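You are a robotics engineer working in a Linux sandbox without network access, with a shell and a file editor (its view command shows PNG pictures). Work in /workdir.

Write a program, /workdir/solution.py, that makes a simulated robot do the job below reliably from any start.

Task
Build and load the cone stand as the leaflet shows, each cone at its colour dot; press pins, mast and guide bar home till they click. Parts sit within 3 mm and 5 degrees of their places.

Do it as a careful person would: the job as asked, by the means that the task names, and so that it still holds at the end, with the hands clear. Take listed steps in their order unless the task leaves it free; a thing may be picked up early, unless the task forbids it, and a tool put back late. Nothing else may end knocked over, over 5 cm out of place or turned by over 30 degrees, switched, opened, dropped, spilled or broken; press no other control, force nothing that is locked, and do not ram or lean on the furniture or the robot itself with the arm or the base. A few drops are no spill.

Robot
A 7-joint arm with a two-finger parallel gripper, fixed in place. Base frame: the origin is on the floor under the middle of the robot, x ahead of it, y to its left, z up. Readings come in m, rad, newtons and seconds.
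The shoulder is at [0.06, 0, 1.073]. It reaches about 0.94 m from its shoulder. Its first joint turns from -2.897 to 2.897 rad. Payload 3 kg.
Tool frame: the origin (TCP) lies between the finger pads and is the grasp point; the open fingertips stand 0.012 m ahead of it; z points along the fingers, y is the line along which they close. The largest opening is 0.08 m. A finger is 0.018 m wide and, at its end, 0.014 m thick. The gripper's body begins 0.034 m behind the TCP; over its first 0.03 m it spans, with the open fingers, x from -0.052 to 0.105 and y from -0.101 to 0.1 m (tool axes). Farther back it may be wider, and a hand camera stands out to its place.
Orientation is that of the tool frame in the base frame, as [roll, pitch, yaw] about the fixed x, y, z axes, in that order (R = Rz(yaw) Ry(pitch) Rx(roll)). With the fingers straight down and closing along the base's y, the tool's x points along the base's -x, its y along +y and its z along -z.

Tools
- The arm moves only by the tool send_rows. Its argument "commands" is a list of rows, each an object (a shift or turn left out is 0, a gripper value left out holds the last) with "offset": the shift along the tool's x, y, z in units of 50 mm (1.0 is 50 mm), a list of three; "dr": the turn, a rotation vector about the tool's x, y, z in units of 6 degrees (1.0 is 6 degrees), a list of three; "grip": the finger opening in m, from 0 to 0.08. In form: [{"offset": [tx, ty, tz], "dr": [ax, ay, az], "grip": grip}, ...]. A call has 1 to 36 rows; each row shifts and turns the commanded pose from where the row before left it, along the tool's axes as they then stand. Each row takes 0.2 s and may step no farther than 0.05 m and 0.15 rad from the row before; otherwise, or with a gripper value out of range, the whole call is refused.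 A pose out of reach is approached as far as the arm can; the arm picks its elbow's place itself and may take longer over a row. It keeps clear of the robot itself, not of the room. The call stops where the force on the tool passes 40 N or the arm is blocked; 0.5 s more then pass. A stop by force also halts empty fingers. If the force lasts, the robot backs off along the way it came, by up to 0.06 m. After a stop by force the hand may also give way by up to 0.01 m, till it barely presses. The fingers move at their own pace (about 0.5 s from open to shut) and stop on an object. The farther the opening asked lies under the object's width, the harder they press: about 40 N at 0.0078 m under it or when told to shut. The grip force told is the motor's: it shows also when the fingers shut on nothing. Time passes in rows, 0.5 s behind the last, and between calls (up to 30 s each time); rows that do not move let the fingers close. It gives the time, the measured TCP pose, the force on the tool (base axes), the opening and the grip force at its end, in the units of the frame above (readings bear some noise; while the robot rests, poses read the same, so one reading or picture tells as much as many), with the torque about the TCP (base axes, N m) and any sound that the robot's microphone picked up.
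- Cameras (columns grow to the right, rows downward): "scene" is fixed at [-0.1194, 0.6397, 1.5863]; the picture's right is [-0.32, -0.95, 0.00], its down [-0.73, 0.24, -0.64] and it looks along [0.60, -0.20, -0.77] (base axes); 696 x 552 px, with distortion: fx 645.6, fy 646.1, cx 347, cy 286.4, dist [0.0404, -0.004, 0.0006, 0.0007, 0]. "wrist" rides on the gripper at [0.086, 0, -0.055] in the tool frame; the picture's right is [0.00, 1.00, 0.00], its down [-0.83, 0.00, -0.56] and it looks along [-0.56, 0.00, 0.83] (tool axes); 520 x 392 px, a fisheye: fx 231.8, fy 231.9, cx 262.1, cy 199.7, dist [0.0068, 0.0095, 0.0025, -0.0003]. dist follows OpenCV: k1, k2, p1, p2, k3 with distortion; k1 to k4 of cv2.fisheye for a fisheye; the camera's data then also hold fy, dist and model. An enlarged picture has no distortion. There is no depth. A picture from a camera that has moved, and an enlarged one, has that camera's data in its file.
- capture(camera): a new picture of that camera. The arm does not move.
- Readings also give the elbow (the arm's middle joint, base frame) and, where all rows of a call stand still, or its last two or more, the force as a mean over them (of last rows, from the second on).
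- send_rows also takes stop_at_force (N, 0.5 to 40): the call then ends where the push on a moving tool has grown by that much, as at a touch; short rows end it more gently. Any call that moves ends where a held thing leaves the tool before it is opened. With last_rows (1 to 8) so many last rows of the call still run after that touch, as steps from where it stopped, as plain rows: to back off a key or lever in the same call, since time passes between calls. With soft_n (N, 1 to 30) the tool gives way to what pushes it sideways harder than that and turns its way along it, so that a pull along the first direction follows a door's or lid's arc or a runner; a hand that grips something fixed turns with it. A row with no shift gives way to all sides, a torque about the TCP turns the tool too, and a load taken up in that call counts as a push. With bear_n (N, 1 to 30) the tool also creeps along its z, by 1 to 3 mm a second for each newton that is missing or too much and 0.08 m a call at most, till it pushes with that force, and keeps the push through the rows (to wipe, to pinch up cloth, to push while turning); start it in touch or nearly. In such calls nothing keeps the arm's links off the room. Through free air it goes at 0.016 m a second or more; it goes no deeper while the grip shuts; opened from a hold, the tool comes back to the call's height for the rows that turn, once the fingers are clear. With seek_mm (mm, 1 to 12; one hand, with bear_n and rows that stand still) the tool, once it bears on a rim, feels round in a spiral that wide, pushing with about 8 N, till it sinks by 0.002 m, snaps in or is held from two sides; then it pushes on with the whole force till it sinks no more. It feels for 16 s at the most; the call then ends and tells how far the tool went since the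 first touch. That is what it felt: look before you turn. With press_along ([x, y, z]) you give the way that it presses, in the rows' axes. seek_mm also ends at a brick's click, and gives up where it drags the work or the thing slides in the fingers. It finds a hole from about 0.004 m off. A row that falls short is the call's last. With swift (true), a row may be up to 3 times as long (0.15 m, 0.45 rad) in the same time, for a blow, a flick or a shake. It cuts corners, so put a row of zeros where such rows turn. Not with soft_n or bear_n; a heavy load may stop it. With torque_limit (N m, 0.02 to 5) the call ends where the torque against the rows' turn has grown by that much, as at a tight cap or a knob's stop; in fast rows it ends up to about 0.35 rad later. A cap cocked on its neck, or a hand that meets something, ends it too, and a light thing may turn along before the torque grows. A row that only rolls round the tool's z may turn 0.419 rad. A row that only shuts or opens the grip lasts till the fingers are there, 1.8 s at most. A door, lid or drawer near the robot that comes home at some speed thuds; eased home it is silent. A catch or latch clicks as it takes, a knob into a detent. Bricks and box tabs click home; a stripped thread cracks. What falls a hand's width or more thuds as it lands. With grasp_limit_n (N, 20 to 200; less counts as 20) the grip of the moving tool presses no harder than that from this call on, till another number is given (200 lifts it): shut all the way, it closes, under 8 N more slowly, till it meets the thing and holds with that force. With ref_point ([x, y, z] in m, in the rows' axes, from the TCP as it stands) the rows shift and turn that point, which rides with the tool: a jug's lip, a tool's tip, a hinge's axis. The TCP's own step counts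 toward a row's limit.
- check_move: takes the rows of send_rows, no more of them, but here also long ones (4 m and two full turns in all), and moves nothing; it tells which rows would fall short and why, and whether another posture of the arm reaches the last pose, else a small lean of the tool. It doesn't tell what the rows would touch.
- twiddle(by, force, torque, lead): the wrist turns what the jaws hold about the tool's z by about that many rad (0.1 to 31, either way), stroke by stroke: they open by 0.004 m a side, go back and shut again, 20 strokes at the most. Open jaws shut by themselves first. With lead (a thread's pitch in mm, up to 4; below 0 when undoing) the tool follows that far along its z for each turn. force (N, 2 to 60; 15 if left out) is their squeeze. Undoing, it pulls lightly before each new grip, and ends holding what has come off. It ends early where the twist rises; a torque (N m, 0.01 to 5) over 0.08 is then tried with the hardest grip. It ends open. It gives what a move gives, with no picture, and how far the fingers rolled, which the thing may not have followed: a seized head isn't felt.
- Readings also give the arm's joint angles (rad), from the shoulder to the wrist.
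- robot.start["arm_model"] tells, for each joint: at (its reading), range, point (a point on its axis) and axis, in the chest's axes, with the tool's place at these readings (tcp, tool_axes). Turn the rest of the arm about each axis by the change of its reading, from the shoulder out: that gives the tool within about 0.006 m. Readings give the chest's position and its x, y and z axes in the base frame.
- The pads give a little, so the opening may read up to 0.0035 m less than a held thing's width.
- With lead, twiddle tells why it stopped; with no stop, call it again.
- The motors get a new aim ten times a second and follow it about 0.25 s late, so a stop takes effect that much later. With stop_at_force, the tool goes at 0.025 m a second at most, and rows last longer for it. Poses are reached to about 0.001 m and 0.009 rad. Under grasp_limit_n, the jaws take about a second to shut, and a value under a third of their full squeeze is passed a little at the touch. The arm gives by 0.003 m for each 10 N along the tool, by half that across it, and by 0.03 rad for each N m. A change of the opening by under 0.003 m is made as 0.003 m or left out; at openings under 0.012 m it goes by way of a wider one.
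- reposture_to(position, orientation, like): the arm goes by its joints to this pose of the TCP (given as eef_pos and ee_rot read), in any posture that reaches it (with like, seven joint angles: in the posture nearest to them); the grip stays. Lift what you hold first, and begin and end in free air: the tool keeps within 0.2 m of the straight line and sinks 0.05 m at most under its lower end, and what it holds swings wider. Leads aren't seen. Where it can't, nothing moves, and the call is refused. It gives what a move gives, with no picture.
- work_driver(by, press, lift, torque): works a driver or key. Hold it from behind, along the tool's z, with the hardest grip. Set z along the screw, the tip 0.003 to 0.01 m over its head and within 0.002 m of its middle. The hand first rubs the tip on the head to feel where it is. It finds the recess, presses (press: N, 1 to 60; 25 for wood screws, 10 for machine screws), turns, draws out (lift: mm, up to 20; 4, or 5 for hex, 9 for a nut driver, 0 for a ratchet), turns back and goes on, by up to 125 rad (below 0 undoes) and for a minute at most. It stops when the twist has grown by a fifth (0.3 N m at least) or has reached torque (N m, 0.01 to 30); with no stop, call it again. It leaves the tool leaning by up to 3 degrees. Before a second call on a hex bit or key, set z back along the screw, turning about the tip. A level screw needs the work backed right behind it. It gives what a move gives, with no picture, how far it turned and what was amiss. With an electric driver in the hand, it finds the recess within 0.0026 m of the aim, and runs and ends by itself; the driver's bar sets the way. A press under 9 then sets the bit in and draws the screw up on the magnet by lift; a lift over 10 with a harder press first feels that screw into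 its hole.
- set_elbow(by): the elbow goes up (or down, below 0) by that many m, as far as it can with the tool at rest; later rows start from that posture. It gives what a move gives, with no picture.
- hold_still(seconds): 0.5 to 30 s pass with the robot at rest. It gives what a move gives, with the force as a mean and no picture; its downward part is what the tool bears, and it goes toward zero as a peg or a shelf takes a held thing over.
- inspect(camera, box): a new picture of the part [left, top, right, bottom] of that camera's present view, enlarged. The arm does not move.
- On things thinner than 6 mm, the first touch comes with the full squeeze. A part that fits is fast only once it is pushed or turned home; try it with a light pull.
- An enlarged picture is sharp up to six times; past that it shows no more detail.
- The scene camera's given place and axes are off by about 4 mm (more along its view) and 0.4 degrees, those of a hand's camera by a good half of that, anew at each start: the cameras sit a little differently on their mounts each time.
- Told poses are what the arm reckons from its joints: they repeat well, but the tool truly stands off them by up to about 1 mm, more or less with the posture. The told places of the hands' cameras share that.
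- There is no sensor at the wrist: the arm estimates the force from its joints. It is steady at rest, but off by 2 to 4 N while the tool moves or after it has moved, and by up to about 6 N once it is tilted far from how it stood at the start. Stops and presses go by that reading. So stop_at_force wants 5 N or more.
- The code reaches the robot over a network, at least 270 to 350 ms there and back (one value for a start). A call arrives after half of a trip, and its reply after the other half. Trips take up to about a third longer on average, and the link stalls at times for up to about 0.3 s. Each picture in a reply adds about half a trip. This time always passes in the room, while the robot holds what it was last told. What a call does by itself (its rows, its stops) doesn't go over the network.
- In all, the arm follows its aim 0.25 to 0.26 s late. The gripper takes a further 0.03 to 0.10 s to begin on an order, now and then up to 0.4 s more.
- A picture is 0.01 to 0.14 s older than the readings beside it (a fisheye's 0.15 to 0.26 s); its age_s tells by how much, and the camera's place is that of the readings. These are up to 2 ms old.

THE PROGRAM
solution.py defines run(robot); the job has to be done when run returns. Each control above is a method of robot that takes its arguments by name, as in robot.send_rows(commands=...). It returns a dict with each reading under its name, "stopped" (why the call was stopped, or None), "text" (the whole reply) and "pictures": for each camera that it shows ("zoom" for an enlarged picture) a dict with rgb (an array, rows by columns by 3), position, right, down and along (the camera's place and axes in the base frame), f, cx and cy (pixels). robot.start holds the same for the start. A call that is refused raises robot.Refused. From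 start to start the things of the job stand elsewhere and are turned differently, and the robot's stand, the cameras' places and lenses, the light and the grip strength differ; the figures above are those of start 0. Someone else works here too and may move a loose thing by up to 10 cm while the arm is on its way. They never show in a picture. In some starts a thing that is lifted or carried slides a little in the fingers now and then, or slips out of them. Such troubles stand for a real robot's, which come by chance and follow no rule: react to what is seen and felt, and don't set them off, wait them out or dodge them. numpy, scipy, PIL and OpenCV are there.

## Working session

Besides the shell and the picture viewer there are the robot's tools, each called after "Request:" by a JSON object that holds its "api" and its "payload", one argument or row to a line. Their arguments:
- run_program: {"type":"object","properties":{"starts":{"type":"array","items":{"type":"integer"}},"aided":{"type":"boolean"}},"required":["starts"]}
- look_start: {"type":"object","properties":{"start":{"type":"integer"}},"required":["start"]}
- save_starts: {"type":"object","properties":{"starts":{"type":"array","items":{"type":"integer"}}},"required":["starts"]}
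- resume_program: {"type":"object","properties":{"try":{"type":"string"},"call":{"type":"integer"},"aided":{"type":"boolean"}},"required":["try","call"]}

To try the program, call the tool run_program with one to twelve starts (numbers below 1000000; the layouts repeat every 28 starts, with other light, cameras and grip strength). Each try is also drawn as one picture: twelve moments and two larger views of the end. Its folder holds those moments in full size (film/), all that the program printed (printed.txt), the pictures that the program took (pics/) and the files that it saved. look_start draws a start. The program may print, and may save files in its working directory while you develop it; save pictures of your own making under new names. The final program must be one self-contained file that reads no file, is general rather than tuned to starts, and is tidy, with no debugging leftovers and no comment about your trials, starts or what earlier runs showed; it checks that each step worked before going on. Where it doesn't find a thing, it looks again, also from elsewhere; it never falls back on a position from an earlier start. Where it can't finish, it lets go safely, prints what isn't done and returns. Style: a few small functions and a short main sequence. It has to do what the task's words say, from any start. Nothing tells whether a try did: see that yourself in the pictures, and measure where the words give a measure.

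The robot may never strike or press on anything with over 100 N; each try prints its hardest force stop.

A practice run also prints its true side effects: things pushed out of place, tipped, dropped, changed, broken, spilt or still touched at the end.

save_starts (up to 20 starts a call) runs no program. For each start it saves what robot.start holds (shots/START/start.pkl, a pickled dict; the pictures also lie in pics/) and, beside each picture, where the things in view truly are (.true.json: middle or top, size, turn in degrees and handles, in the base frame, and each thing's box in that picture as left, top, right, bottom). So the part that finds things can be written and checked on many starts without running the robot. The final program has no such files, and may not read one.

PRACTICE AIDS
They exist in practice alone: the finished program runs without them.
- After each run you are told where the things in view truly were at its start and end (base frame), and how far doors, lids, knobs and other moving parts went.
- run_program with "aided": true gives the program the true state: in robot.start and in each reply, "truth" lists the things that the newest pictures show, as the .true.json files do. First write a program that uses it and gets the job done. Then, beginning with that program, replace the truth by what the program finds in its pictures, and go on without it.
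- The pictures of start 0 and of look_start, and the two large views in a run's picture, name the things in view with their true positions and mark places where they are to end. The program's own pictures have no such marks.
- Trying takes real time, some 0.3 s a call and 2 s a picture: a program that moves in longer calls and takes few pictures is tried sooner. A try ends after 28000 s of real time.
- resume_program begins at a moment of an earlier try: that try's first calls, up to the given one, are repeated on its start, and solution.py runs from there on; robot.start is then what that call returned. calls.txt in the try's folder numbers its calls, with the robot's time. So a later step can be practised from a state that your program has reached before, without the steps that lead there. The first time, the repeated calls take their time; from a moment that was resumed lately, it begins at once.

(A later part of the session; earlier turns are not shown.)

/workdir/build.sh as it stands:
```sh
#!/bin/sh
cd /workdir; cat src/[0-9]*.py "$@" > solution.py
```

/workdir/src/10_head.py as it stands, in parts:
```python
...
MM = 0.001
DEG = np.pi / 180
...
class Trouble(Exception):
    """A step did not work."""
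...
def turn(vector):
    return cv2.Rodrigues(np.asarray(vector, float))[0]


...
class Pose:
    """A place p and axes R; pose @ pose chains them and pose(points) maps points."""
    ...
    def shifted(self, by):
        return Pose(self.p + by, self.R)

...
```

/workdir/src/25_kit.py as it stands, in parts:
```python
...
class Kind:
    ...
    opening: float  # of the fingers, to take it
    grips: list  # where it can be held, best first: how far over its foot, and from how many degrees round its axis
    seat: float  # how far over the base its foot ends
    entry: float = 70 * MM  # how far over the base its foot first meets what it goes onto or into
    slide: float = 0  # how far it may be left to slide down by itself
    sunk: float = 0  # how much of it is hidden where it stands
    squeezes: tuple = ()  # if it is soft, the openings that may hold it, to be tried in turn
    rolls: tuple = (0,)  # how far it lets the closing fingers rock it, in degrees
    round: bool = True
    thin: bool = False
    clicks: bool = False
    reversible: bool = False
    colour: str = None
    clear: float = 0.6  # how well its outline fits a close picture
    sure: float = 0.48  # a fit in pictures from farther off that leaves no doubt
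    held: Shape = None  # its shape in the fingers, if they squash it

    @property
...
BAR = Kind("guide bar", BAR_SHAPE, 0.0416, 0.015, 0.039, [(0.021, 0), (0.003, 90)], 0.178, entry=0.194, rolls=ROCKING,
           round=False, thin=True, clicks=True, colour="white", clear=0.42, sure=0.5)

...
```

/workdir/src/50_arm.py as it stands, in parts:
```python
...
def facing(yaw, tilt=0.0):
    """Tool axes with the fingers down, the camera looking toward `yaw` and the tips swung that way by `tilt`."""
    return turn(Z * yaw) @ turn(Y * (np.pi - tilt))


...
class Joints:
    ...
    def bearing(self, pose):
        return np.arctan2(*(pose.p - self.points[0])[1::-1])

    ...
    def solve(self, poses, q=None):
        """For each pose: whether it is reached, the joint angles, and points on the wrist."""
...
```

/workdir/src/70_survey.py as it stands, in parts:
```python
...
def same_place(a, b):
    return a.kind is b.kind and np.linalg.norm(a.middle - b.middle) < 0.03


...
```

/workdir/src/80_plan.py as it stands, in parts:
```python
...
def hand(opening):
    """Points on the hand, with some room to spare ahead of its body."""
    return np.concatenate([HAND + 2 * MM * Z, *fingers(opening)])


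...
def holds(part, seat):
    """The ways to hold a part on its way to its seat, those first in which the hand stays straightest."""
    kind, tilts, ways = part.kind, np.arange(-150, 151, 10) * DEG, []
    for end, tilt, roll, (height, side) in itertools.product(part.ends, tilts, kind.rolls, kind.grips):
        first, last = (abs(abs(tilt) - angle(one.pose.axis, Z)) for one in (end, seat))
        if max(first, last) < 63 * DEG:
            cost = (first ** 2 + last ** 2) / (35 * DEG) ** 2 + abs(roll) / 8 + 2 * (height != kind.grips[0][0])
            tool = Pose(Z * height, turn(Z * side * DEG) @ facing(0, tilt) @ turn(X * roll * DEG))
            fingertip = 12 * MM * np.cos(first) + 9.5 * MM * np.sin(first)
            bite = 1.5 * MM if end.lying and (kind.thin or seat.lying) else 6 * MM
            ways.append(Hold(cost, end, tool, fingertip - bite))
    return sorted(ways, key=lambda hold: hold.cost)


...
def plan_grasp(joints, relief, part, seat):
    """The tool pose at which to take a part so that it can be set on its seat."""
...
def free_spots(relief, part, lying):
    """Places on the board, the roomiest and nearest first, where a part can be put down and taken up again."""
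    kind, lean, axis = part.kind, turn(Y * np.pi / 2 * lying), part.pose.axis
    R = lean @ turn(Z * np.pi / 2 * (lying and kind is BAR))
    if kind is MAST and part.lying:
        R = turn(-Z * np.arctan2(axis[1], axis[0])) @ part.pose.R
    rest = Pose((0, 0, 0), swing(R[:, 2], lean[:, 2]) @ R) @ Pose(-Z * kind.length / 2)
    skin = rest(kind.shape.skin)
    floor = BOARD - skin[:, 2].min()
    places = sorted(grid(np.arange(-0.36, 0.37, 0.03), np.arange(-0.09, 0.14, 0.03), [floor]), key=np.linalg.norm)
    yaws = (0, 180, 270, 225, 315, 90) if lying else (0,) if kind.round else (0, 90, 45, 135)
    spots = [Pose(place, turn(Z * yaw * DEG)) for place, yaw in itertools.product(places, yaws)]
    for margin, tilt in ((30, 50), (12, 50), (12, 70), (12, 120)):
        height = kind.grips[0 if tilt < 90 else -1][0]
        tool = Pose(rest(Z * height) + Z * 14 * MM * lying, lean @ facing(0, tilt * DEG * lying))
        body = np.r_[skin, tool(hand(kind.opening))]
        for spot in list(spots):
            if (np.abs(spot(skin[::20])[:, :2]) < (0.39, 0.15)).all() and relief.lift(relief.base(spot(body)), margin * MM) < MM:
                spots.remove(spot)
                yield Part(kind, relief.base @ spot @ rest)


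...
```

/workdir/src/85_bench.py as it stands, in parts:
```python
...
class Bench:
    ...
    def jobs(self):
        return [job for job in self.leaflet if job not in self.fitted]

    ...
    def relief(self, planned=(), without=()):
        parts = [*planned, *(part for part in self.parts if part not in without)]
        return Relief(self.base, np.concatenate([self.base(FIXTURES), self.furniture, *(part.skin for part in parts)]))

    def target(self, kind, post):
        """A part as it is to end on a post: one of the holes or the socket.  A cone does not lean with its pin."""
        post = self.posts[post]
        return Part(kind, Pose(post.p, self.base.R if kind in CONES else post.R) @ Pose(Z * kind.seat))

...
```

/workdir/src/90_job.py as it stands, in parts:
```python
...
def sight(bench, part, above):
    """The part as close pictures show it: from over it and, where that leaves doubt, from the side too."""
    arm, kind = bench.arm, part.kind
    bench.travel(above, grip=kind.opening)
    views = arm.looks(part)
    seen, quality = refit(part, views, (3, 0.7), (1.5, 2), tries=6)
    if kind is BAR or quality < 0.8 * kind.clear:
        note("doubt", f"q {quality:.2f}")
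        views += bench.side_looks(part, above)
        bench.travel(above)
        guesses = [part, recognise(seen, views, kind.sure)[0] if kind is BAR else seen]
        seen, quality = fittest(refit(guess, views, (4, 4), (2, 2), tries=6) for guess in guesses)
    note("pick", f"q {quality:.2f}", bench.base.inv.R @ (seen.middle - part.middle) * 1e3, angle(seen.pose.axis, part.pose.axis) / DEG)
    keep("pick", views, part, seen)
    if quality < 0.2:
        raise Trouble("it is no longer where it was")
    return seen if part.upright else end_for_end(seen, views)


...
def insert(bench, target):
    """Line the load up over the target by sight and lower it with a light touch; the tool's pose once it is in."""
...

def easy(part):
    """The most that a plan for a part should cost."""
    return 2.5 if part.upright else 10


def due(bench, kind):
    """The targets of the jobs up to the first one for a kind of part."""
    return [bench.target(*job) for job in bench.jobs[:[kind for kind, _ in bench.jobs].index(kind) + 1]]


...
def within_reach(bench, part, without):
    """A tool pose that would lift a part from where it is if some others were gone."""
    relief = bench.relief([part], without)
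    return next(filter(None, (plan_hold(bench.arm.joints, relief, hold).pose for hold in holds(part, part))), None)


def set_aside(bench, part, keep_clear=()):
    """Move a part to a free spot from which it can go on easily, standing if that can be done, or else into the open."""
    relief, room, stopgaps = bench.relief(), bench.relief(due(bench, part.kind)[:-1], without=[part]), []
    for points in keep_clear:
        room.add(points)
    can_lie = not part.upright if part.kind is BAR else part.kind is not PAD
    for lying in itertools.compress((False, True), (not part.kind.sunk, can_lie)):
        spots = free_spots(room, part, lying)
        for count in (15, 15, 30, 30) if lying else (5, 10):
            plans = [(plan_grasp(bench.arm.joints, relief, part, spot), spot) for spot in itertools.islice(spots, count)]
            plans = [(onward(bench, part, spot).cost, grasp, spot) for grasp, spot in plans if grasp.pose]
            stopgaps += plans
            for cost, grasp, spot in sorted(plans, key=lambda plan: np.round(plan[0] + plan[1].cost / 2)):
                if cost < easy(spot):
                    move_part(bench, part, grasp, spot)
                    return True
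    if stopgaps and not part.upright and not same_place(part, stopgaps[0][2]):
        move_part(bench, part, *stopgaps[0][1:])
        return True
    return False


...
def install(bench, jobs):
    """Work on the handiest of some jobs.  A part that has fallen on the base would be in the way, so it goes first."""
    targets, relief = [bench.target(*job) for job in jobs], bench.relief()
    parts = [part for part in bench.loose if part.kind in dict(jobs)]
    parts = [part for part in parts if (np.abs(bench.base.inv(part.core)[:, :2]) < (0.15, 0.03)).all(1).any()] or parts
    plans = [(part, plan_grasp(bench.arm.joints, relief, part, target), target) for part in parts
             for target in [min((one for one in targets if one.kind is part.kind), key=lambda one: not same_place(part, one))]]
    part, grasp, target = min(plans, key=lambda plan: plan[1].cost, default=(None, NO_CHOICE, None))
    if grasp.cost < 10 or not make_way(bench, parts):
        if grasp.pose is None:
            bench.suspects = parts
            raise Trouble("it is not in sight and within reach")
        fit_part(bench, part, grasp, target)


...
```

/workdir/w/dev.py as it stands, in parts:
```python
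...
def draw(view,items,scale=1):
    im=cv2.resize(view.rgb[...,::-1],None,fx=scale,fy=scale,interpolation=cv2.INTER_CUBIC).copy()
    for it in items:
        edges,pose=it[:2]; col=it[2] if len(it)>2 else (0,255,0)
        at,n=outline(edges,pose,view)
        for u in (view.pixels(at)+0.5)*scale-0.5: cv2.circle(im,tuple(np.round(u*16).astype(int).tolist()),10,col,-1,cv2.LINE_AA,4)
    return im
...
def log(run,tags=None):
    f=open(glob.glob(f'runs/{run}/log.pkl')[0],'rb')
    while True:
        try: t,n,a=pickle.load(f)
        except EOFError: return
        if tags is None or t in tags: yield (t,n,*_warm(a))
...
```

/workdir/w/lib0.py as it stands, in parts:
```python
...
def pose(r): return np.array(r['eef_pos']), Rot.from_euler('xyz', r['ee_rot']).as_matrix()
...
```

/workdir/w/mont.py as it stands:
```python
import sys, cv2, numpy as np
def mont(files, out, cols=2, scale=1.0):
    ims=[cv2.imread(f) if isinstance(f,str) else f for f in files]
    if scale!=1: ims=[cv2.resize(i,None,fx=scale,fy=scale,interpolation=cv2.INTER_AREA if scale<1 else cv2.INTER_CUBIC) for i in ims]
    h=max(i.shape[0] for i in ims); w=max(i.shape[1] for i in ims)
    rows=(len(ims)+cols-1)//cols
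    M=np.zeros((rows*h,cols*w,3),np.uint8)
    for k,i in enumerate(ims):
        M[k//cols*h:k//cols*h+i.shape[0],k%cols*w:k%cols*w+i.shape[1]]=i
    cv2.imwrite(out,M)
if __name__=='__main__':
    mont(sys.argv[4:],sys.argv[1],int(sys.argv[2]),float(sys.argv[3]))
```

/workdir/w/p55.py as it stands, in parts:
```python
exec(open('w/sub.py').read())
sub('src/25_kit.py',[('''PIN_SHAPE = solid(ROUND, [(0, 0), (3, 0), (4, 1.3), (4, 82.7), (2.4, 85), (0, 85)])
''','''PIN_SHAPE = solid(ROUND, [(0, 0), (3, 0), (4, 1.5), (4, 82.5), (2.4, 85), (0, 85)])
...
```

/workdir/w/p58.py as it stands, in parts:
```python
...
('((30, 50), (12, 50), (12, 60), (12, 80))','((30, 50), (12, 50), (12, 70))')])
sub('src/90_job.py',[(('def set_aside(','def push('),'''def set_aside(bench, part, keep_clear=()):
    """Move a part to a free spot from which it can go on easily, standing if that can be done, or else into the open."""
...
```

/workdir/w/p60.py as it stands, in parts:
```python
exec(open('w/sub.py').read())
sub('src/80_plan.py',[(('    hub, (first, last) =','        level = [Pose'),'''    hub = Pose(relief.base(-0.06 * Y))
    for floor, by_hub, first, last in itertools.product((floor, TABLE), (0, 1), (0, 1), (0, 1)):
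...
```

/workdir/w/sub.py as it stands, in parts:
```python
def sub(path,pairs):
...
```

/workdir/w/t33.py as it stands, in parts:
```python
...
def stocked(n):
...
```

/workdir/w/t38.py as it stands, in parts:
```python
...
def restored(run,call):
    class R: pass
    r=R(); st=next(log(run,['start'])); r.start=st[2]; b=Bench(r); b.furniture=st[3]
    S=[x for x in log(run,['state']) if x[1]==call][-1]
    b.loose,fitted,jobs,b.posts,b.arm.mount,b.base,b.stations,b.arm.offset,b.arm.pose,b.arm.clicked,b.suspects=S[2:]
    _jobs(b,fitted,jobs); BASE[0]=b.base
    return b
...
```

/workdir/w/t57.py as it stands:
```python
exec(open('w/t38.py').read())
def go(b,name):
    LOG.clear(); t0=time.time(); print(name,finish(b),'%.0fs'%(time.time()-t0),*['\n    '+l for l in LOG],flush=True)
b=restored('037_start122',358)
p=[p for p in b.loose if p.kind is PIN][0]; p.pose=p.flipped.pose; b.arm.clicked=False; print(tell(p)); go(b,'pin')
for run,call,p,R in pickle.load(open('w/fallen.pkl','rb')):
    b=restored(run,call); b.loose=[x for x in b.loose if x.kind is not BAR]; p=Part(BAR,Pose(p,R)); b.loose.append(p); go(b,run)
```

```bash
cd /workdir; ls w/stock*.pkl | tr '\n' ' '; cat > w/t69.py <<'E'
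exec(open('w/t33.py').read())
import glob
for n in sorted(int(f[7:-4]) for f in glob.glob('w/stock*.pkl')):
    b=stocked(n); J=b.arm.joints
    if n==28: print(J.low,J.high)
    t=b.target(BAR,4); rel=b.relief([b.target(*j) for j in b.jobs[:-1]],b.loose)
    out=[]
    for yaw in (90,270):
        row=[]
        for tilt in range(40,91,5):
            R=b.base.R@facing(yaw*DEG,tilt*DEG); p=Pose(t.pose(Z*0.006),R)@Pose(-Z*0.006)
            ok,q,w=J.solve([p,p.shifted(Z*0.04),p.shifted(Z*0.1)])
            lift=rel.lift(p(hand(0.039)),4*MM)
            row.append('%d:%s%s'%(tilt,''.join('+' if o else '-' for o in ok),'c' if lift>-2*MM else ' '))
            if tilt==50: q50=q[0]
        out.append(' '.join(row)+' '+str(np.round(q50,1)))
    print(n,np.round(t.pose.p,2),'yaw %.0f'%(np.arctan2(b.base.R[1,1],b.base.R[0,1])/DEG-J.bearing(t.pose)/DEG)); print('   ',out[0]); print('   ',out[1])
E
python3 w/t69.py
```

```text
w/stock28.pkl w/stock29.pkl w/stock30.pkl w/stock31.pkl w/stock33.pkl w/stock36.pkl w/stock37.pkl w/stock40.pkl w/stock41.pkl [-2.7623 -1.6279 -2.7623  0.75   -2.7623 -0.476  -3.5477] [2.7623 1.6279 2.7623 2.9369 2.7623 3.0241 1.9769]
28 [0.52 0.53 0.95] yaw -4
    40:+++  45:+++  50:+++  55:+++  60:--+  65:---  70:---  75:---  80:---c 85:---c 90:---c [ 1.1  0.5 -0.3  2.1 -0.1 -0.3  0.2]
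    40:---  45:---  50:---  55:---  60:---  65:---  70:---  75:---  80:---  85:---  90:---  [ 0.8  1.6 -0.   0.8  0.6  3.  -2.5]
29 [0.52 0.53 0.95] yaw -4
    40:+++  45:+++  50:+++  55:+++  60:--+  65:---  70:---  75:---  80:---c 85:---c 90:---c [ 1.1  0.5 -0.3  2.1 -0.1 -0.3  0.2]
    40:---  45:---  50:---  55:---  60:---  65:---  70:---  75:---  80:---  85:---c 90:---c [ 0.8  1.6 -0.   0.8  0.7  3.  -2.4]
30 [0.42 0.5  0.95] yaw -9
    40:+++  45:+++  50:+++  55:---  60:---  65:---  70:---  75:---  80:---c 85:---c 90:---c [ 1.7  0.4 -0.8  2.5 -0.1 -0.5  0.4]
    40:+++  45:++-  50:---  55:---  60:---  65:---  70:---  75:---  80:---  85:---  90:---c [ 0.9  1.1  0.   0.8  0.1  2.3 -3. ]
31 [0.49 0.49 0.95] yaw -4
    40:+++  45:+++  50:+++  55:-++  60:--+  65:---  70:---  75:---  80:---c 85:---c 90:---c [ 1.2  0.4 -0.4  2.3 -0.1 -0.4  0.3]
    40:---  45:---  50:---  55:---  60:---  65:---  70:---  75:---  80:---c 85:---c 90:---c [ 0.8  1.5  0.1  0.8  0.   2.8 -3. ]
33 [0.49 0.57 0.95] yaw -8
    40:+++  45:+++  50:+++  55:+++  60:--+  65:---  70:---  75:---  80:---c 85:---c 90:---c [ 1.4  0.5 -0.5  2.1 -0.2 -0.3  0.5]
    40:---  45:---  50:---  55:---  60:---  65:---  70:---  75:---  80:---  85:---  90:---  [ 0.7  1.6  0.2  0.8  1.3  3.  -1.5]
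36 [0.38 0.53 0.95] yaw -14
    40:+++  45:+++  50:+-+  55:---  60:---  65:---  70:---  75:---  80:---c 85:---c 90:---c [ 2.1  0.7 -1.2  2.4 -0.7 -0.5  1.2]
    40:++-  45:+--  50:---  55:---  60:---  65:---  70:---  75:---  80:---  85:---  90:---  [ 0.9  1.2  0.1  0.8  0.1  2.3 -2.9]
37 [0.49 0.5  0.95] yaw -4
    40:+++  45:+++  50:+++  55:-++  60:--+  65:---  70:---  75:---  80:---c 85:---c 90:---c [ 1.2  0.4 -0.4  2.3 -0.1 -0.4  0.3]
    40:---  45:---  50:---  55:---  60:---  65:---  70:---  75:---  80:---  85:---c 90:---c [ 0.8  1.6  0.1  0.8  0.   2.9 -3. ]
40 [0.52 0.53 0.95] yaw -4
    40:+++  45:+++  50:+++  55:+++  60:--+  65:---  70:---  75:---  80:---c 85:---c 90:---c [ 1.1  0.5 -0.3  2.1 -0.1 -0.3  0.2]
    40:---  45:---  50:---  55:---  60:---  65:---  70:---  75:---  80:---  85:---  90:---  [ 0.8  1.6 -0.   0.8  0.7  3.  -2.4]
41 [0.49 0.42 0.95] yaw 0
    40:+++  45:+++  50:-++  55:--+  60:---  65:---  70:---  75:---  80:---c 85:---c 90:---c [ 0.7  0.3  0.   2.5  0.  -0.5 -0. ]
    40:+++  45:++-  50:---  55:---  60:---  65:---  70:---  75:---c 80:---c 85:---c 90:---c [ 0.8  1.1 -0.   0.8 -0.   2.2 -3.1]
```

```bash
cd /workdir; cat w/show.py; grep -v press runs/039_start119/notes.txt | cut -c1-220 | head -50
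```

```text
# show.py RUN tags calls... : overlays (red = guess, green = fit)
exec(open('w/dev.py').read())
run,tags=sys.argv[1],sys.argv[2].split(','); calls=list(map(int,sys.argv[3:])); ims=[]
for t,n,vs,a,b in log(run,tags):
    if not calls or n in calls:
        im=draw(vs[0],[(a.kind.shape,a.pose,(0,0,255)),(b.kind.shape,b.pose)]); cv2.putText(im,f'{t} {n}',(5,20),0,0.7,(255,255,0),2); ims.append(im)
mont(ims,'w/a.png',3 if len(ims)<=6 else 4,1 if len(ims)<=6 else 0.8)
[425] found 
      guid(-31,158,-14|21^-1) -> guid(-32,160,-16|99^-0) 0.44 
      guid(-34,160,-20|1^179) -> guid(-32,159,-16|99^180) 0.43
[425] PICK guid(-32,160,-15|99^-0) cost 4.73 rise 7 -90 19
[428] doubt q 0.37
[432] pick q 0.37 [ 1.1 -0.3  0.2] 2.9111
[435] grip 0.019 41.9 [ 0.   0.2 -0.1]
[441] hand q 0.21 0.22 [-1.   0.6  0.5] [-1.   0.6  0.5] [ 0.3 -0.1  0.5] 0.019 42.1
[447] check q 0.38 [-0.9 -0.   3.8] [-56.3  -0.3 -10.9]
[447] PICK guid(359,-0,-15|101^-90) cost 5.03 rise 10 0 11
[451] doubt q 0.39
[457] pick q 0.37 [0.2 1.9 0.5] 0.3307
[460] grip 0.0188 42.1 [-0.4  0.1 -2.7]
[466] hand q 0.26 0.26 [-0.2  0.7  0.3] [-0.2  0.7  0.3] [ 0.9  0.1 -0. ] 0.0188 41.3
[472] check q 0.34 [ 1.1 -1.7  3.7] [ 40.3 -39.3 -10.6]
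[472] PICK guid(211,-31,-15|101^46) cost 5.31 rise 8 136 21
[475] doubt q 0.44
[479] pick q 0.45 [-0.1  0.   0.6] 0.2711
[482] grip 0.019 42.3 [-0.9  0.1 -0.3]
[488] hand q 0.27 0.27 [-0.9  1.   0.4] [-0.9  1.   0.4] [ 0.2 -0.8  0.4] 0.019 42.1
[494] check q 0.37 [ 2.4 -0.8  3.1] [ 40.2 -39.6 -10.1]
[494] PICK guid(212,-30,-15|100^45) cost 5.39 rise 9 135 20
[497] doubt q 0.44
[501] pick q 0.45 [-0.1  0.2  0.9] 0.4382
[504] grip 0.019 41.6 [ 0.5 -0.1 -3.3]
[510] hand q 0.26 0.26 [-0.2  1.  -0.3] [-0.2  1.  -0.4] [ 0.1 -0.3  0. ] 0.019 42.4
[516] check q 0.38 [ 2.3 -0.6  2.9] [ 40.  -40.   -9.5]
[516] PICK guid(212,-30,-15|100^45) cost 5.48 rise 11 135 20
[519] doubt q 0.45
[523] pick q 0.44 [-0.  -0.3  0.7] 1.0086
[526] grip 0.019 42.2 [ 0.4 -0.3 -3. ]
[532] hand q 0.28 0.28 [-0.5  0.5  0.6] [-0.5  0.5  0.6] [0.2 0.1 0.1] 0.019 41.8
[538] check q 0.37 [ 1.8 -1.4  4.8] [ 39.6 -39.4 -13. ]
[538] PICK guid(211,-31,-16|103^45) cost 5.18 rise 12 135 13
[541] doubt q 0.41
[545] pick q 0.41 [-0.  -0.1  0.9] 2.8187
[548] grip 0.0188 42.2 [-0.9  0.4 -3.1]
[554] hand q 0.27 0.27 [-0.3  0.7 -0.3] [-0.3  0.7 -0.3] [ 0.3  0.2 -0. ] 0.0188 42.0
[560] check q 0.34 [ 2.  -1.2  4. ] [ 39.8 -39.6 -11.6]
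[560] PICK guid(212,-31,-15|102^45) cost 5.36 rise 8 135 22
[563] doubt q 0.47
[567] pick q 0.47 [0.1 0.2 0.9] 1.252
[570] grip 0.019 41.7 [-0.2 -0.3 -0. ]
[576] hand q 0.28 0.28 [-0.2  1.1 -0.2] [-0.2  1.1 -0.2] [ 0.3 -0.6  0.5] 0.019 41.9
[582] check q 0.37 [ 1.3 -1.   2.6] [ 40.4 -39.6  -8.8]
[582] PICK guid(211,-31,-15|99^46) cost 5.46 rise 11 136 19
[585] doubt q 0.43
[589] pick q 0.44 [ 0.  -0.1  0.7] 1.6702
[592] grip 0.019 41.8 [-0.2 -0.5 -2.7]
[598] hand q 0.27 0.27 [-0.6  1.1 -0. ] [-0.6  1.1 -0. ] [ 0.4 -0.2  0.5] 0.019 41.7
```

```bash
cd /workdir; python3 w/show.py 039_start119 hand,pick 432 441 479 488
```

```text
(no output)
```

View /workdir/w/a.png

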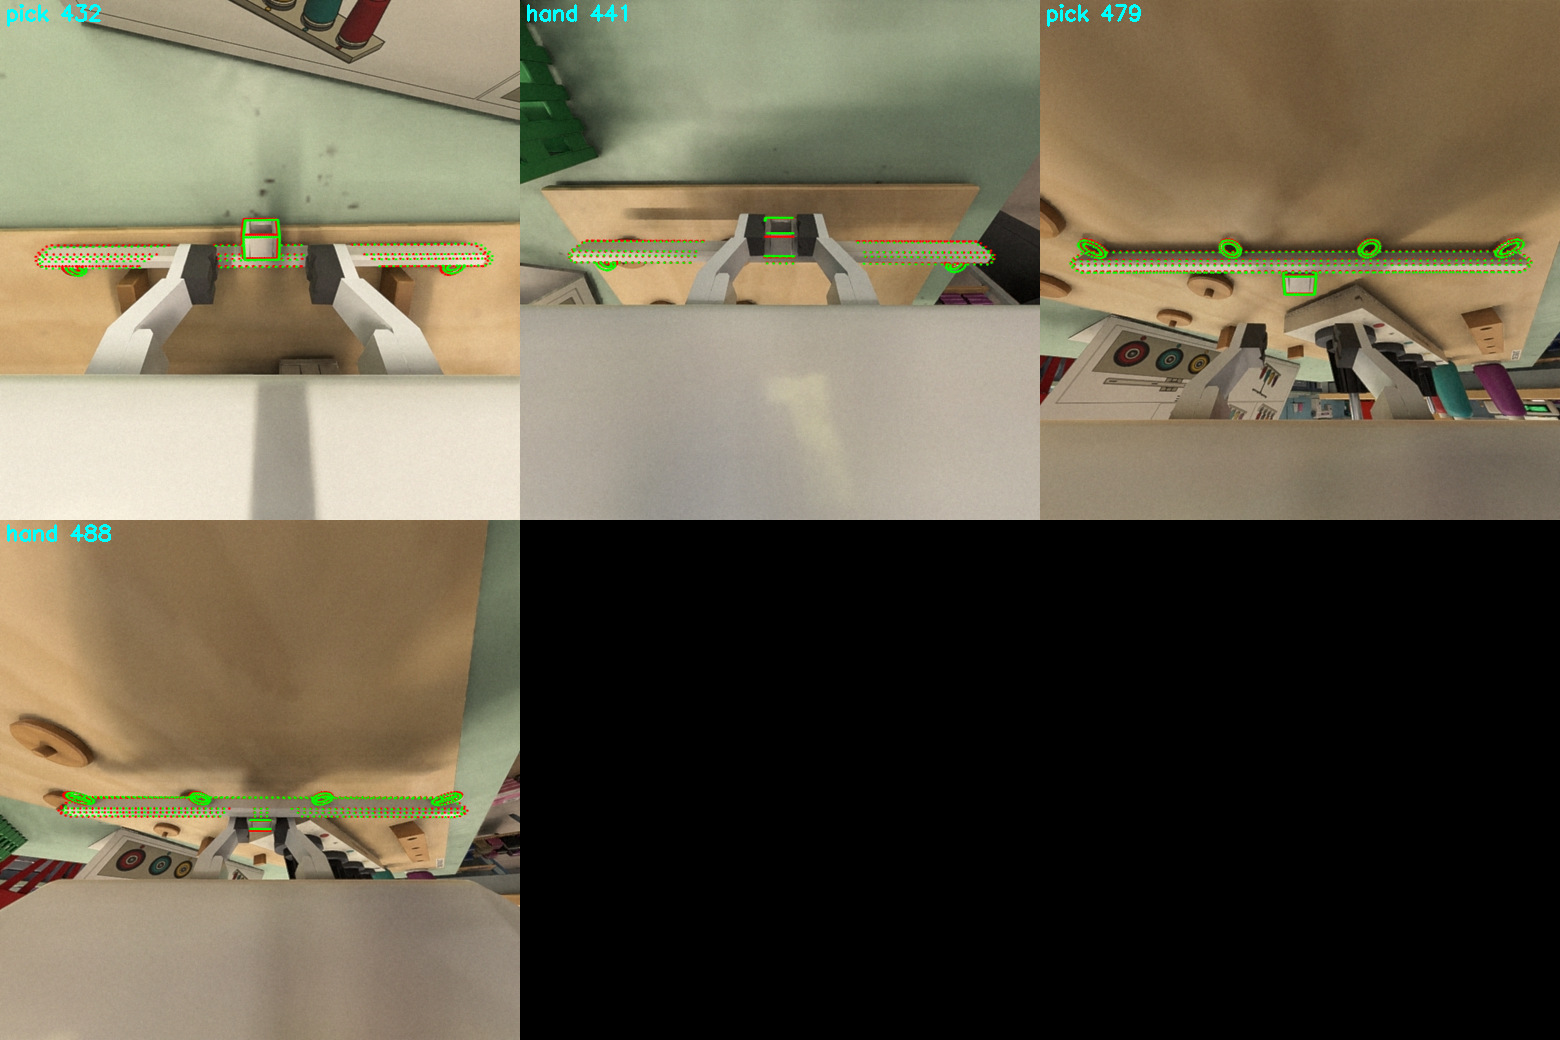

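```bash
cd /workdir; cat > w/p70.py <<'E'
import sys; sys.path.insert(0,'w')
from sub import sub
sub('src/80_plan.py',[
("kind, tilts, ways = part.kind, np.arange(-150, 151, 10) * DEG, []","kind, tilts, ways = part.kind, np.r_[-150:151:10, -45, 45] * DEG, []"),
("    kind, lean, axis = part.kind, turn(Y * np.pi / 2 * lying), part.pose.axis\n","    kind, lean, axis = part.kind, turn(Y * part.kind.topples * DEG * lying), part.pose.axis\n"),
])
sub('src/25_kit.py',[
("    round: bool = True\n","    topples: float = 90  # by how many degrees, when it falls over\n    round: bool = True\n"),
("           round=False, thin=True, clicks=True, colour=\"white\"","           topples=100, round=False, thin=True, clicks=True, colour=\"white\""),
])
sub('src/90_job.py',[
("    if quality < 0.2:\n        raise Trouble(\"it is not to be seen in the fingers\")","    if quality < kind.clear / 3:\n        raise Trouble(\"it is not to be seen in the fingers\")"),
("    return 2.5 if part.upright else 10","    return 2.5 if part.upright else 12"),
("    if grasp.cost < 10 or not make_way","    if grasp.cost < 12 or not make_way"),
("            plans = [(plan_grasp(bench.arm.joints, relief, part, spot), spot) for spot in itertools.islice(spots, count)]",
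 "            plans = [(plan_grasp(bench.arm.joints, relief, part, spot), spot) for spot in itertools.islice(spots, count)]"),
("        spots = free_spots(room, part, lying)\n","        spots = (spot for spot in free_spots(room, part, lying) if spot.lying != part.lying or not same_place(part, spot))\n"),
("    if stopgaps and not part.upright and not same_place(part, stopgaps[0][2]):","    if stopgaps and not part.upright and not within_reach(bench, part, [], due(bench, part.kind)[:-1]):"),
])
E
python3 - <<'E'
print(open('/workdir/w/sub.py').read())
E
```

```text
def sub(path,pairs):
    s=open(path).read()
    for a,b in pairs:
        if isinstance(a,tuple):
            i=s.index(a[0]); j=s.index(a[1],i) if a[1] else len(s); s=s[:i]+b+s[j:]
        else:
            assert a in s,(path,a); s=s.replace(a,b)
    open(path,'w').write(s)
```

```bash
cd /workdir; cat > w/p70.py <<'E'
import sys; sys.path.insert(0,'w')
from sub import sub
sub('src/80_plan.py',[
("kind, tilts, ways = part.kind, np.arange(-150, 151, 10) * DEG, []","kind, tilts, ways = part.kind, np.r_[-150:151:10, -45, 45] * DEG, []"),
("    kind, lean, axis = part.kind, turn(Y * np.pi / 2 * lying), part.pose.axis\n","    kind, lean, axis = part.kind, turn(Y * part.kind.topples * DEG * lying), part.pose.axis\n"),
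])
sub('src/25_kit.py',[
("    round: bool = True\n","    topples: float = 90  # by how many degrees, when it falls over\n    round: bool = True\n"),
("           round=False, thin=True, clicks=True, colour=\"white\"","           topples=100, round=False, thin=True, clicks=True, colour=\"white\""),
])
sub('src/90_job.py',[
("    if quality < 0.2:\n        raise Trouble(\"it is not to be seen in the fingers\")","    if quality < kind.clear / 3:\n        raise Trouble(\"it is not to be seen in the fingers\")"),
("    return 2.5 if part.upright else 10","    return 2.8 if part.upright else AWKWARD"),
("def easy(part):","AWKWARD = 13  # the cost from which a plan is only followed if there is no other\n\n\ndef easy(part):"),
("    if grasp.cost < 10 or not make_way","    if grasp.cost < AWKWARD or not make_way"),
("                if cost < easy(spot):","                if cost < 0.9 * easy(spot):"),
])
E
python3 w/p70.py; cat >> w/t57.py <<'E'
b=restored('039_start119',472); print(*map(tell,b.loose)); go(b,'039')
E
time python3 w/t57.py
```

```text
pin(117,2,28|177^-91)
pin ok 17s 
    pin(117,2,28|177^-91)->pin(300,-60,-18|90^-135) c7.8 yaw165 tilt59 up0 | yaw45 tilt30 up13 
    pin(300,-60,-18|90^-135)->pin(330,-30,-18|90^-0) c4.3 yaw45 tilt0 up10 | yaw-180 tilt0 up0 
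    pin(330,-30,-18|90^-0)->pin(117,-0,27|0^179) c5.4 yaw0 tilt45 up13 | yaw-180 tilt45 up0 
    pin(117,-0,27|0^179)->pin(117,-0,27|0^179) c1.6 yaw90 tilt0 up0 | yaw90 tilt0 up0 
    guid(-28,135,-1|0^0)->guid(240,-90,-1|0^-0) c0.7 yaw-180 tilt0 up0 | yaw0 tilt0 up0 
    red(-320,115,33|0^180)->red(117,-0,63|0^179) c2.7 yaw115 tilt30 up0 | yaw150 tilt30 up0
037_start113 ok 7s 
    guid(-24,186,-21|113^-170)->guid(270,-0,-15|100^90) c6.7 yaw-80 tilt17 up11 | yaw180 tilt30 up2 
    red(-355,161,33|0^10)->red(117,-0,63|0^0) c5.1 yaw111 tilt45 up0 | yaw180 tilt45 up0 
    guid(270,-0,-15|100^90)->guid(0,58,199|0^0) c9.5 yaw-0 tilt55 up13 | yaw90 tilt45 up0
037_start118 ok 8s 
    guid(-31,125,2|89^-0)->guid(210,-30,-15|100^45) c5.0 yaw90 tilt9 up9 | yaw135 tilt20 up0 
    guid(210,-30,-15|100^45)->guid(-0,58,199|0^-0) c10.0 yaw-45 tilt55 up10 | yaw90 tilt45 up0
037_start119 ok 8s 
    guid(-32,159,-15|100^-0)->guid(210,-30,-15|100^45) c5.8 yaw-90 tilt20 up7 | yaw-45 tilt20 up0 
    yell(-309,151,33|0^-151)->yell(-39,-0,63|0^0) c1.8 yaw123 tilt20 up0 | yaw135 tilt20 up0 
    guid(210,-30,-15|100^45)->guid(0,58,199|0^0) c10.1 yaw-45 tilt55 up10 | yaw90 tilt45 up0
purp(-373,-87,33|0^65) yell(-309,151,33|0^-151) teal(-254,-13,33|0^-105) red(-378,37,33|0^-147) mast(166,129,83|0^141) guid(211,-31,-15|101^46)
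039 ok 3s 
    yell(-309,151,33|0^-151)->yell(-39,-0,63|0^0) c1.8 yaw123 tilt20 up0 | yaw135 tilt20 up0 
    guid(211,-31,-15|101^46)->guid(0,58,199|0^0) c9.7 yaw-44 tilt56 up10 | yaw90 tilt45 up0
real	0m44.886s
user	1m2.630s
sys	0m1.391s
```

```bash
cd /workdir; cat w/mkres.py | head -50; python3 w/mkres.py 039_start119 472 'def _HOOK(b): pass'; ls -la solution.py
```

```text
# mkres.py RUN [CALL 'python'] : list the states, or build a resume program
import sys,pickle,base64,zlib,subprocess
f=open(f'runs/{sys.argv[1]}/log.pkl','rb'); L={}; S=[]
while True:
    try: t,n,a=pickle.load(f)
    except EOFError: break
    if t in('start','survey'): L.setdefault(t,a)
    if t=='state':
        S.append((n,len(a[1][2][1]),a[1][2][1][0][1][0][1][:4]))
        if len(sys.argv)>2 and n==int(sys.argv[2]): L[t]=a
if len(sys.argv)<3: print(*{n:f'{n}:{k}{c}' for n,c,k in S}.values()); sys.exit()
assert 'state' in L
open('w/_r.py','w').write(f"_CALL={sys.argv[2]}\n_BLOB={base64.b64encode(zlib.compress(pickle.dumps(L)))!r}\n"+(sys.argv[3] if len(sys.argv)>3 else '')+'\n')
subprocess.run(['./build.sh','w/dbg.py','w/res.py','w/_r.py'])
-rw-r--r-- 1 agent agent 8167184 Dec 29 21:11 solution.py
```

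Request:
{"api": "resume_program", "payload": {
  "try": "039_start119",
  "call": 472,
  "aided": true
}}

```text
start 119: the program ran to its end; ended at 1583 s after 303 calls; force stops 4, the hardest at 48 N; side effects: none; picture: runs/040_start119/film.png
truly, at the start (base frame, m): felt pad middle [0.668, 0.414, 0.76], turned -45.0 degrees; cone holder middle [0.39, 0.37, 0.769], turned -83.0 degrees; overlock cone middle [0.086, 0.691, 0.804], turned 13.0 degrees; felt pad middle [0.733, 0.349, 0.76], turned -45.0 degrees; cone holder middle [0.45, 0.314, 0.769], turned -73.0 degrees; overlock cone middle [0.299, 0.814, 0.804], turned -29.0 degrees; felt pad middle [0.605, 0.35, 0.76], turned -45.0 degrees; cone holder middle [0.562, 0.26, 0.769], turned -3.0 degrees; overlock cone middle [0.222, 0.659, 0.804], turned -22.0 degrees; felt pad middle [0.67, 0.285, 0.76], turned -45.0 degrees; cone holder middle [0.469, 0.248, 0.769], turned 58.0 degrees; overlock cone middle [0.169, 0.781, 0.804], turned -5.0 degrees; spool pin middle [0.244, 0.513, 0.791], turned -45.0 degrees; spool pin middle [0.279, 0.477, 0.791], turned -45.0 degrees; spool pin middle [0.315, 0.442, 0.791], turned -45.0 degrees; spool pin middle [0.35, 0.407, 0.791], turned -45.0 degrees
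truly, at the end (base frame, m): felt pad middle [0.494, 0.406, 0.775], turned -57.0 degrees; overlock cone middle [0.329, 0.571, 0.834], turned -8.0 degrees; felt pad middle [0.439, 0.461, 0.775], turned 30.0 degrees; overlock cone middle [0.383, 0.517, 0.834], turned -3.0 degrees; felt pad middle [0.384, 0.517, 0.775], turned -10.0 degrees; overlock cone middle [0.44, 0.461, 0.834], turned -51.0 degrees; felt pad middle [0.329, 0.571, 0.775], turned 12.0 degrees; overlock cone middle [0.494, 0.406, 0.834], turned -76.0 degrees; guide mast middle [0.452, 0.53, 0.86], turned 135.0 degrees; thread guide bar middle [0.452, 0.53, 0.967], turned 135.0 degrees; cone stand base middle [0.423, 0.5, 0.765], turned -45.0 degrees; cone stand kit board middle [0.421, 0.499, 0.757], turned -45.0 degrees
The stand is built and loaded.
```

```bash
cd /workdir; cat runs/040_start119/notes.txt | cut -c1-200 | tail -62
```

```text
[542] press [ 0.5 -0.4 -0.2] [1.8, 0.3, 9.1] False
[543] press [ 0.5  0.7 -0.3] [0.8, 0.2, 14.1] False
[544]   HEARD snap
[544] press [ 0.4 -0.3 -1.2] [-0.3, -2.8, 19.0] True
[551] check q 0.72 [-0.2  0.   0.8] [ 0.  -0.  57.3]
[551] PICK guid(211,-31,-15|101^46) cost 9.75 rise 10 -44 56
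[555] doubt q 0.38
[559] pick q 0.33 [0.8 0.7 0.7] 0.4097
[562] grip 0.0198 41.6 [-0.1 -0.4 -3. ]
[569] hand q 0.29 0.38 [ -8.8   1.2 -19.2] [ -8.7   1.2 -19.2] [-0.1  0.8  0.7] 0.0198 41.9
[571]   STOPPED stopped in row 2: the force on the tool passed its limit at 44 N (the readings are from after the stop); the commanded pose is now the measured one
[573]   STOPPED stopped in row 2: the force on the tool passed its limit at 45 N (the readings are from after the stop); the commanded pose is now the measured one
[574] down 35.0 of 0.0 [-0.5  1.9] [-0.3, -0.7, 1.2] False 90 46
[577] hand q 0.49 0.49 [-2.  -0.8 -6.8] [-1.8 -0.7 -7. ] [ 0.4 -1.  -0.2] 0.0198 42.1
[579]   STOPPED stopped in row 2: the force on the tool passed its limit at 47 N (the readings are from after the stop); the commanded pose is now the measured one
[581]   STOPPED stopped in row 1: the force on the tool passed its limit at 48 N (the readings are from after the stop); the commanded pose is now the measured one
[581] down 38.7 of 0.0 [-0.5  1. ] [1.4, 2.8, 1.3] False 91 45
[581] TROUBLE there is no room to set it down
[634] found 
      guid(211,-31,-15|101^46) -> guid(213,-34,-15|101^46) 0.35 
      guid(-0,58,199|0^-0) -> guid(31,42,222|106^4) 0.03 
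      guid(217,-36,-15|2^45) -> guid(214,-34,-15|101^46) 0.35 
      guid(241,-12,-22|4^-135) -> guid(213,-34,-15|101^-134) 0.36 
      guid(187,-66,-14|0^-135) -> guid(213,-34,-15|101^-134) 0.33
[634] PICK guid(213,-34,-15|101^-134) cost 9.75 rise 10 -44 56
[638] doubt q 0.39
[642] pick q 0.34 [1.  1.1 0.5] 0.6792
[645] grip 0.0198 41.6 [-0.7 -0.3 -3.4]
[652] hand q 0.30 0.41 [-1.9 -0.1 -8.2] [-2.6 -0.1 -7.7] [  0.1 -23.2   0.2] 0.0198 42.1
[655] hand q 0.42 0.42 [-0.7 -0.3  0.3] [-0.7 -0.3  0.3] [-0.  0.  0.] 0.0198 42.1
[659] down 25.8 of 0.0 [-0.9  0.2] [1.4, -0.1, 1.6] False 90 22
[662] hand q 0.46 0.46 [-2.1  1.   0.5] [-2.1  1.   0.5] [ 0.4 -0.4  0.5] 0.0198 41.8
[667] down 26.2 of 0.0 [0.6 0.6] [0.2, -0.1, 1.0] False 91 22
[670] hand q 0.46 0.46 [-2.4 -0.1  0.7] [-2.4 -0.1  0.7] [-0.   0.   0.4] 0.0198 41.7
[675] down 26.4 of 0.0 [-1.1 -0.3] [1.1, 0.1, 2.2] False 91 22
[675] TROUBLE it does not go in
[724] found 
      guid(213,-34,-15|101^-134) -> guid(217,-38,-14|92^-134) 0.35 
      guid(-0,58,199|0^-0) -> guid(88,56,212|89^-1) 0.04 
      guid(223,-37,-16|1^-134) -> guid(217,-38,-14|92^-134) 0.35 
      guid(200,-56,-10|0^-137) -> guid(217,-38,-14|92^-134) 0.34
[724] PICK guid(217,-38,-14|92^-134) cost 8.82 rise 11 -44 52
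[728] doubt q 0.37
[732] pick q 0.34 [ 1.2  1.3 -0.6] 0.9347
[735] grip 0.0198 41.9 [-0.1  0.3 -2.9]
[742] hand q 0.30 0.32 [-0.9  0.8 -0.2] [-0.9  0.8 -0.1] [-0.  -0.3  0.4] 0.0198 42.1
[745]   STOPPED stopped in row 2: it sank and bears again, or is held from two sides; the commanded pose is now the measured one
[745] seek stopped in row 2: it sank and bears again, or is held from two sides; the commanded pose is now the measured one
[745] down 2.3 of 0.0 [0.2 2.7] [0.5, 1.8, -0.5] False 90 40
[748] check q 0.39 [0.1 1.5 1.1] [-0.  -0.8 57.3]
[748] PICK guid(0,59,200|1^-0) cost 0.60 rise 0 180 1
[751] doubt q 0.49
[755] pick q 0.45 [ 0.5 -1.3  0.7] 0.8228
[758] grip 0.0154 42.1 [ 0.7 -0.   0.4]
[761] hand q 0.46 0.46 [-0.7  0.7  0.8] [-0.7  0.6  0.8] [ 0.4 -0.1 -0.1] 0.0154 41.9
[766] down 0.8 of 0.0 [-0.4  0.4] [0.6, 2.4, -0.8] False 180 0
[767] press [-0.   0.1 -0.1] [0.1, 1.6, 4.5] False
[768] press [ 0.1  0.3 -0.2] [-1.6, -1.1, 10.1] False
[769] press [-0.   0.3 -0.2] [-0.6, 0.8, 14.4] False
[770]   HEARD snap
[770] press [-0.1  0.1 -1.3] [-2.4, -2.3, 18.3] True
[774] check q 0.38 [ 0.3 -0.2 -0.1] [-0.2  0.2 57.3]
```

View /workdir/runs/040_start119/film.png

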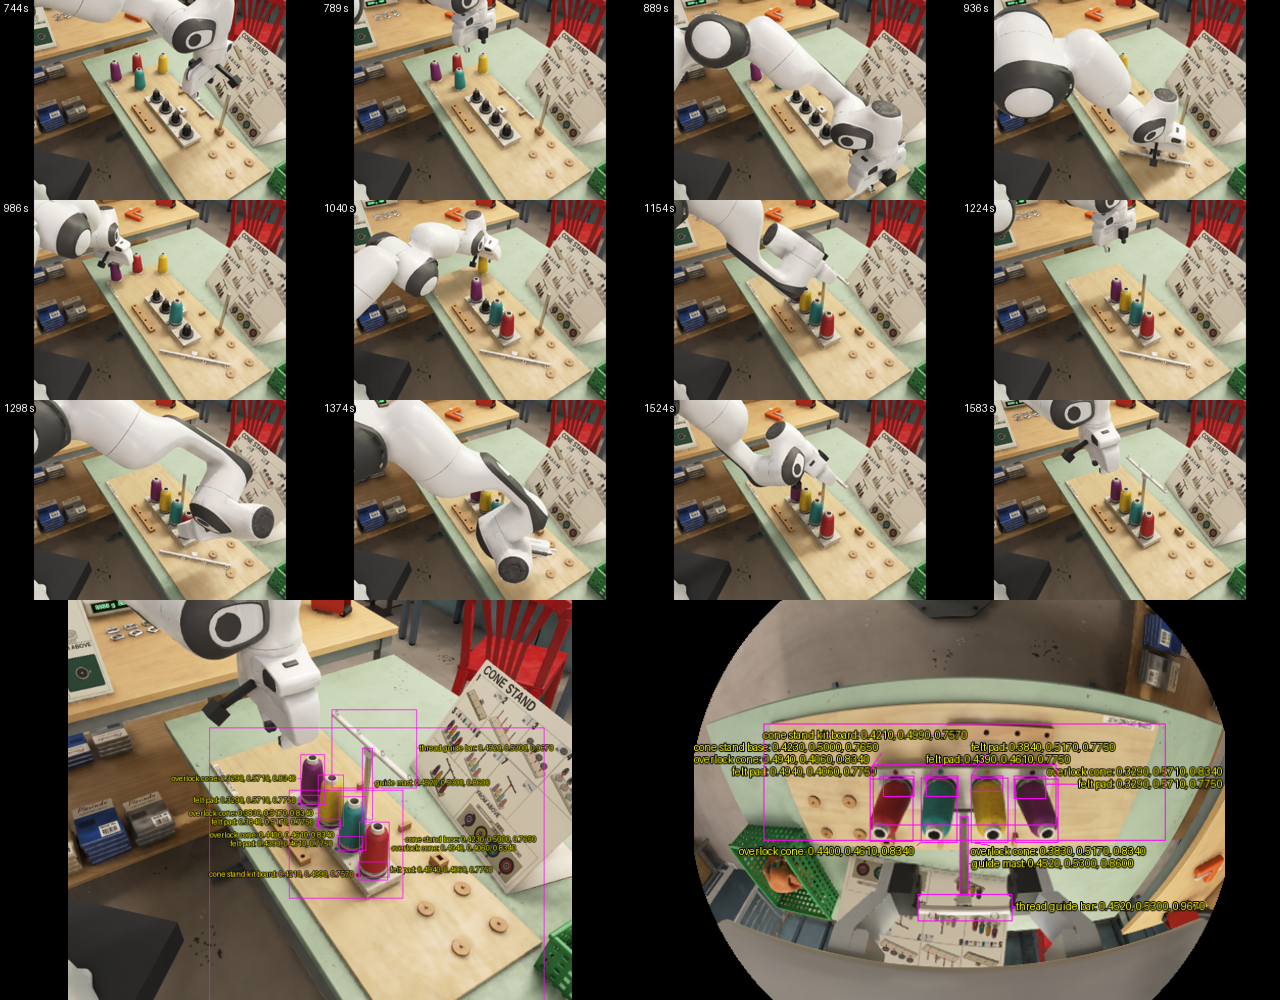

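```bash
cd /workdir; cat > w/t70.py <<'E'
exec(open('w/dev.py').read())
ims=[]
for t,n,vs,a,b in log('040_start119',['hand']):
    if n in (566,569,577,649,652,739,742):
        print(n,len(vs))
        for v in vs:
            im=draw(v,[(a.kind.shape,a.pose,(0,0,255)),(b.kind.shape,b.pose)]); cv2.putText(im,f'{t} {n}',(5,20),0,0.7,(255,255,0),2); ims.append(im)
mont(ims[:12],'w/a.png',4,0.9)
E
python3 w/t70.py
```

```text
566 2
569 2
577 2
649 2
652 2
739 2
742 2
```

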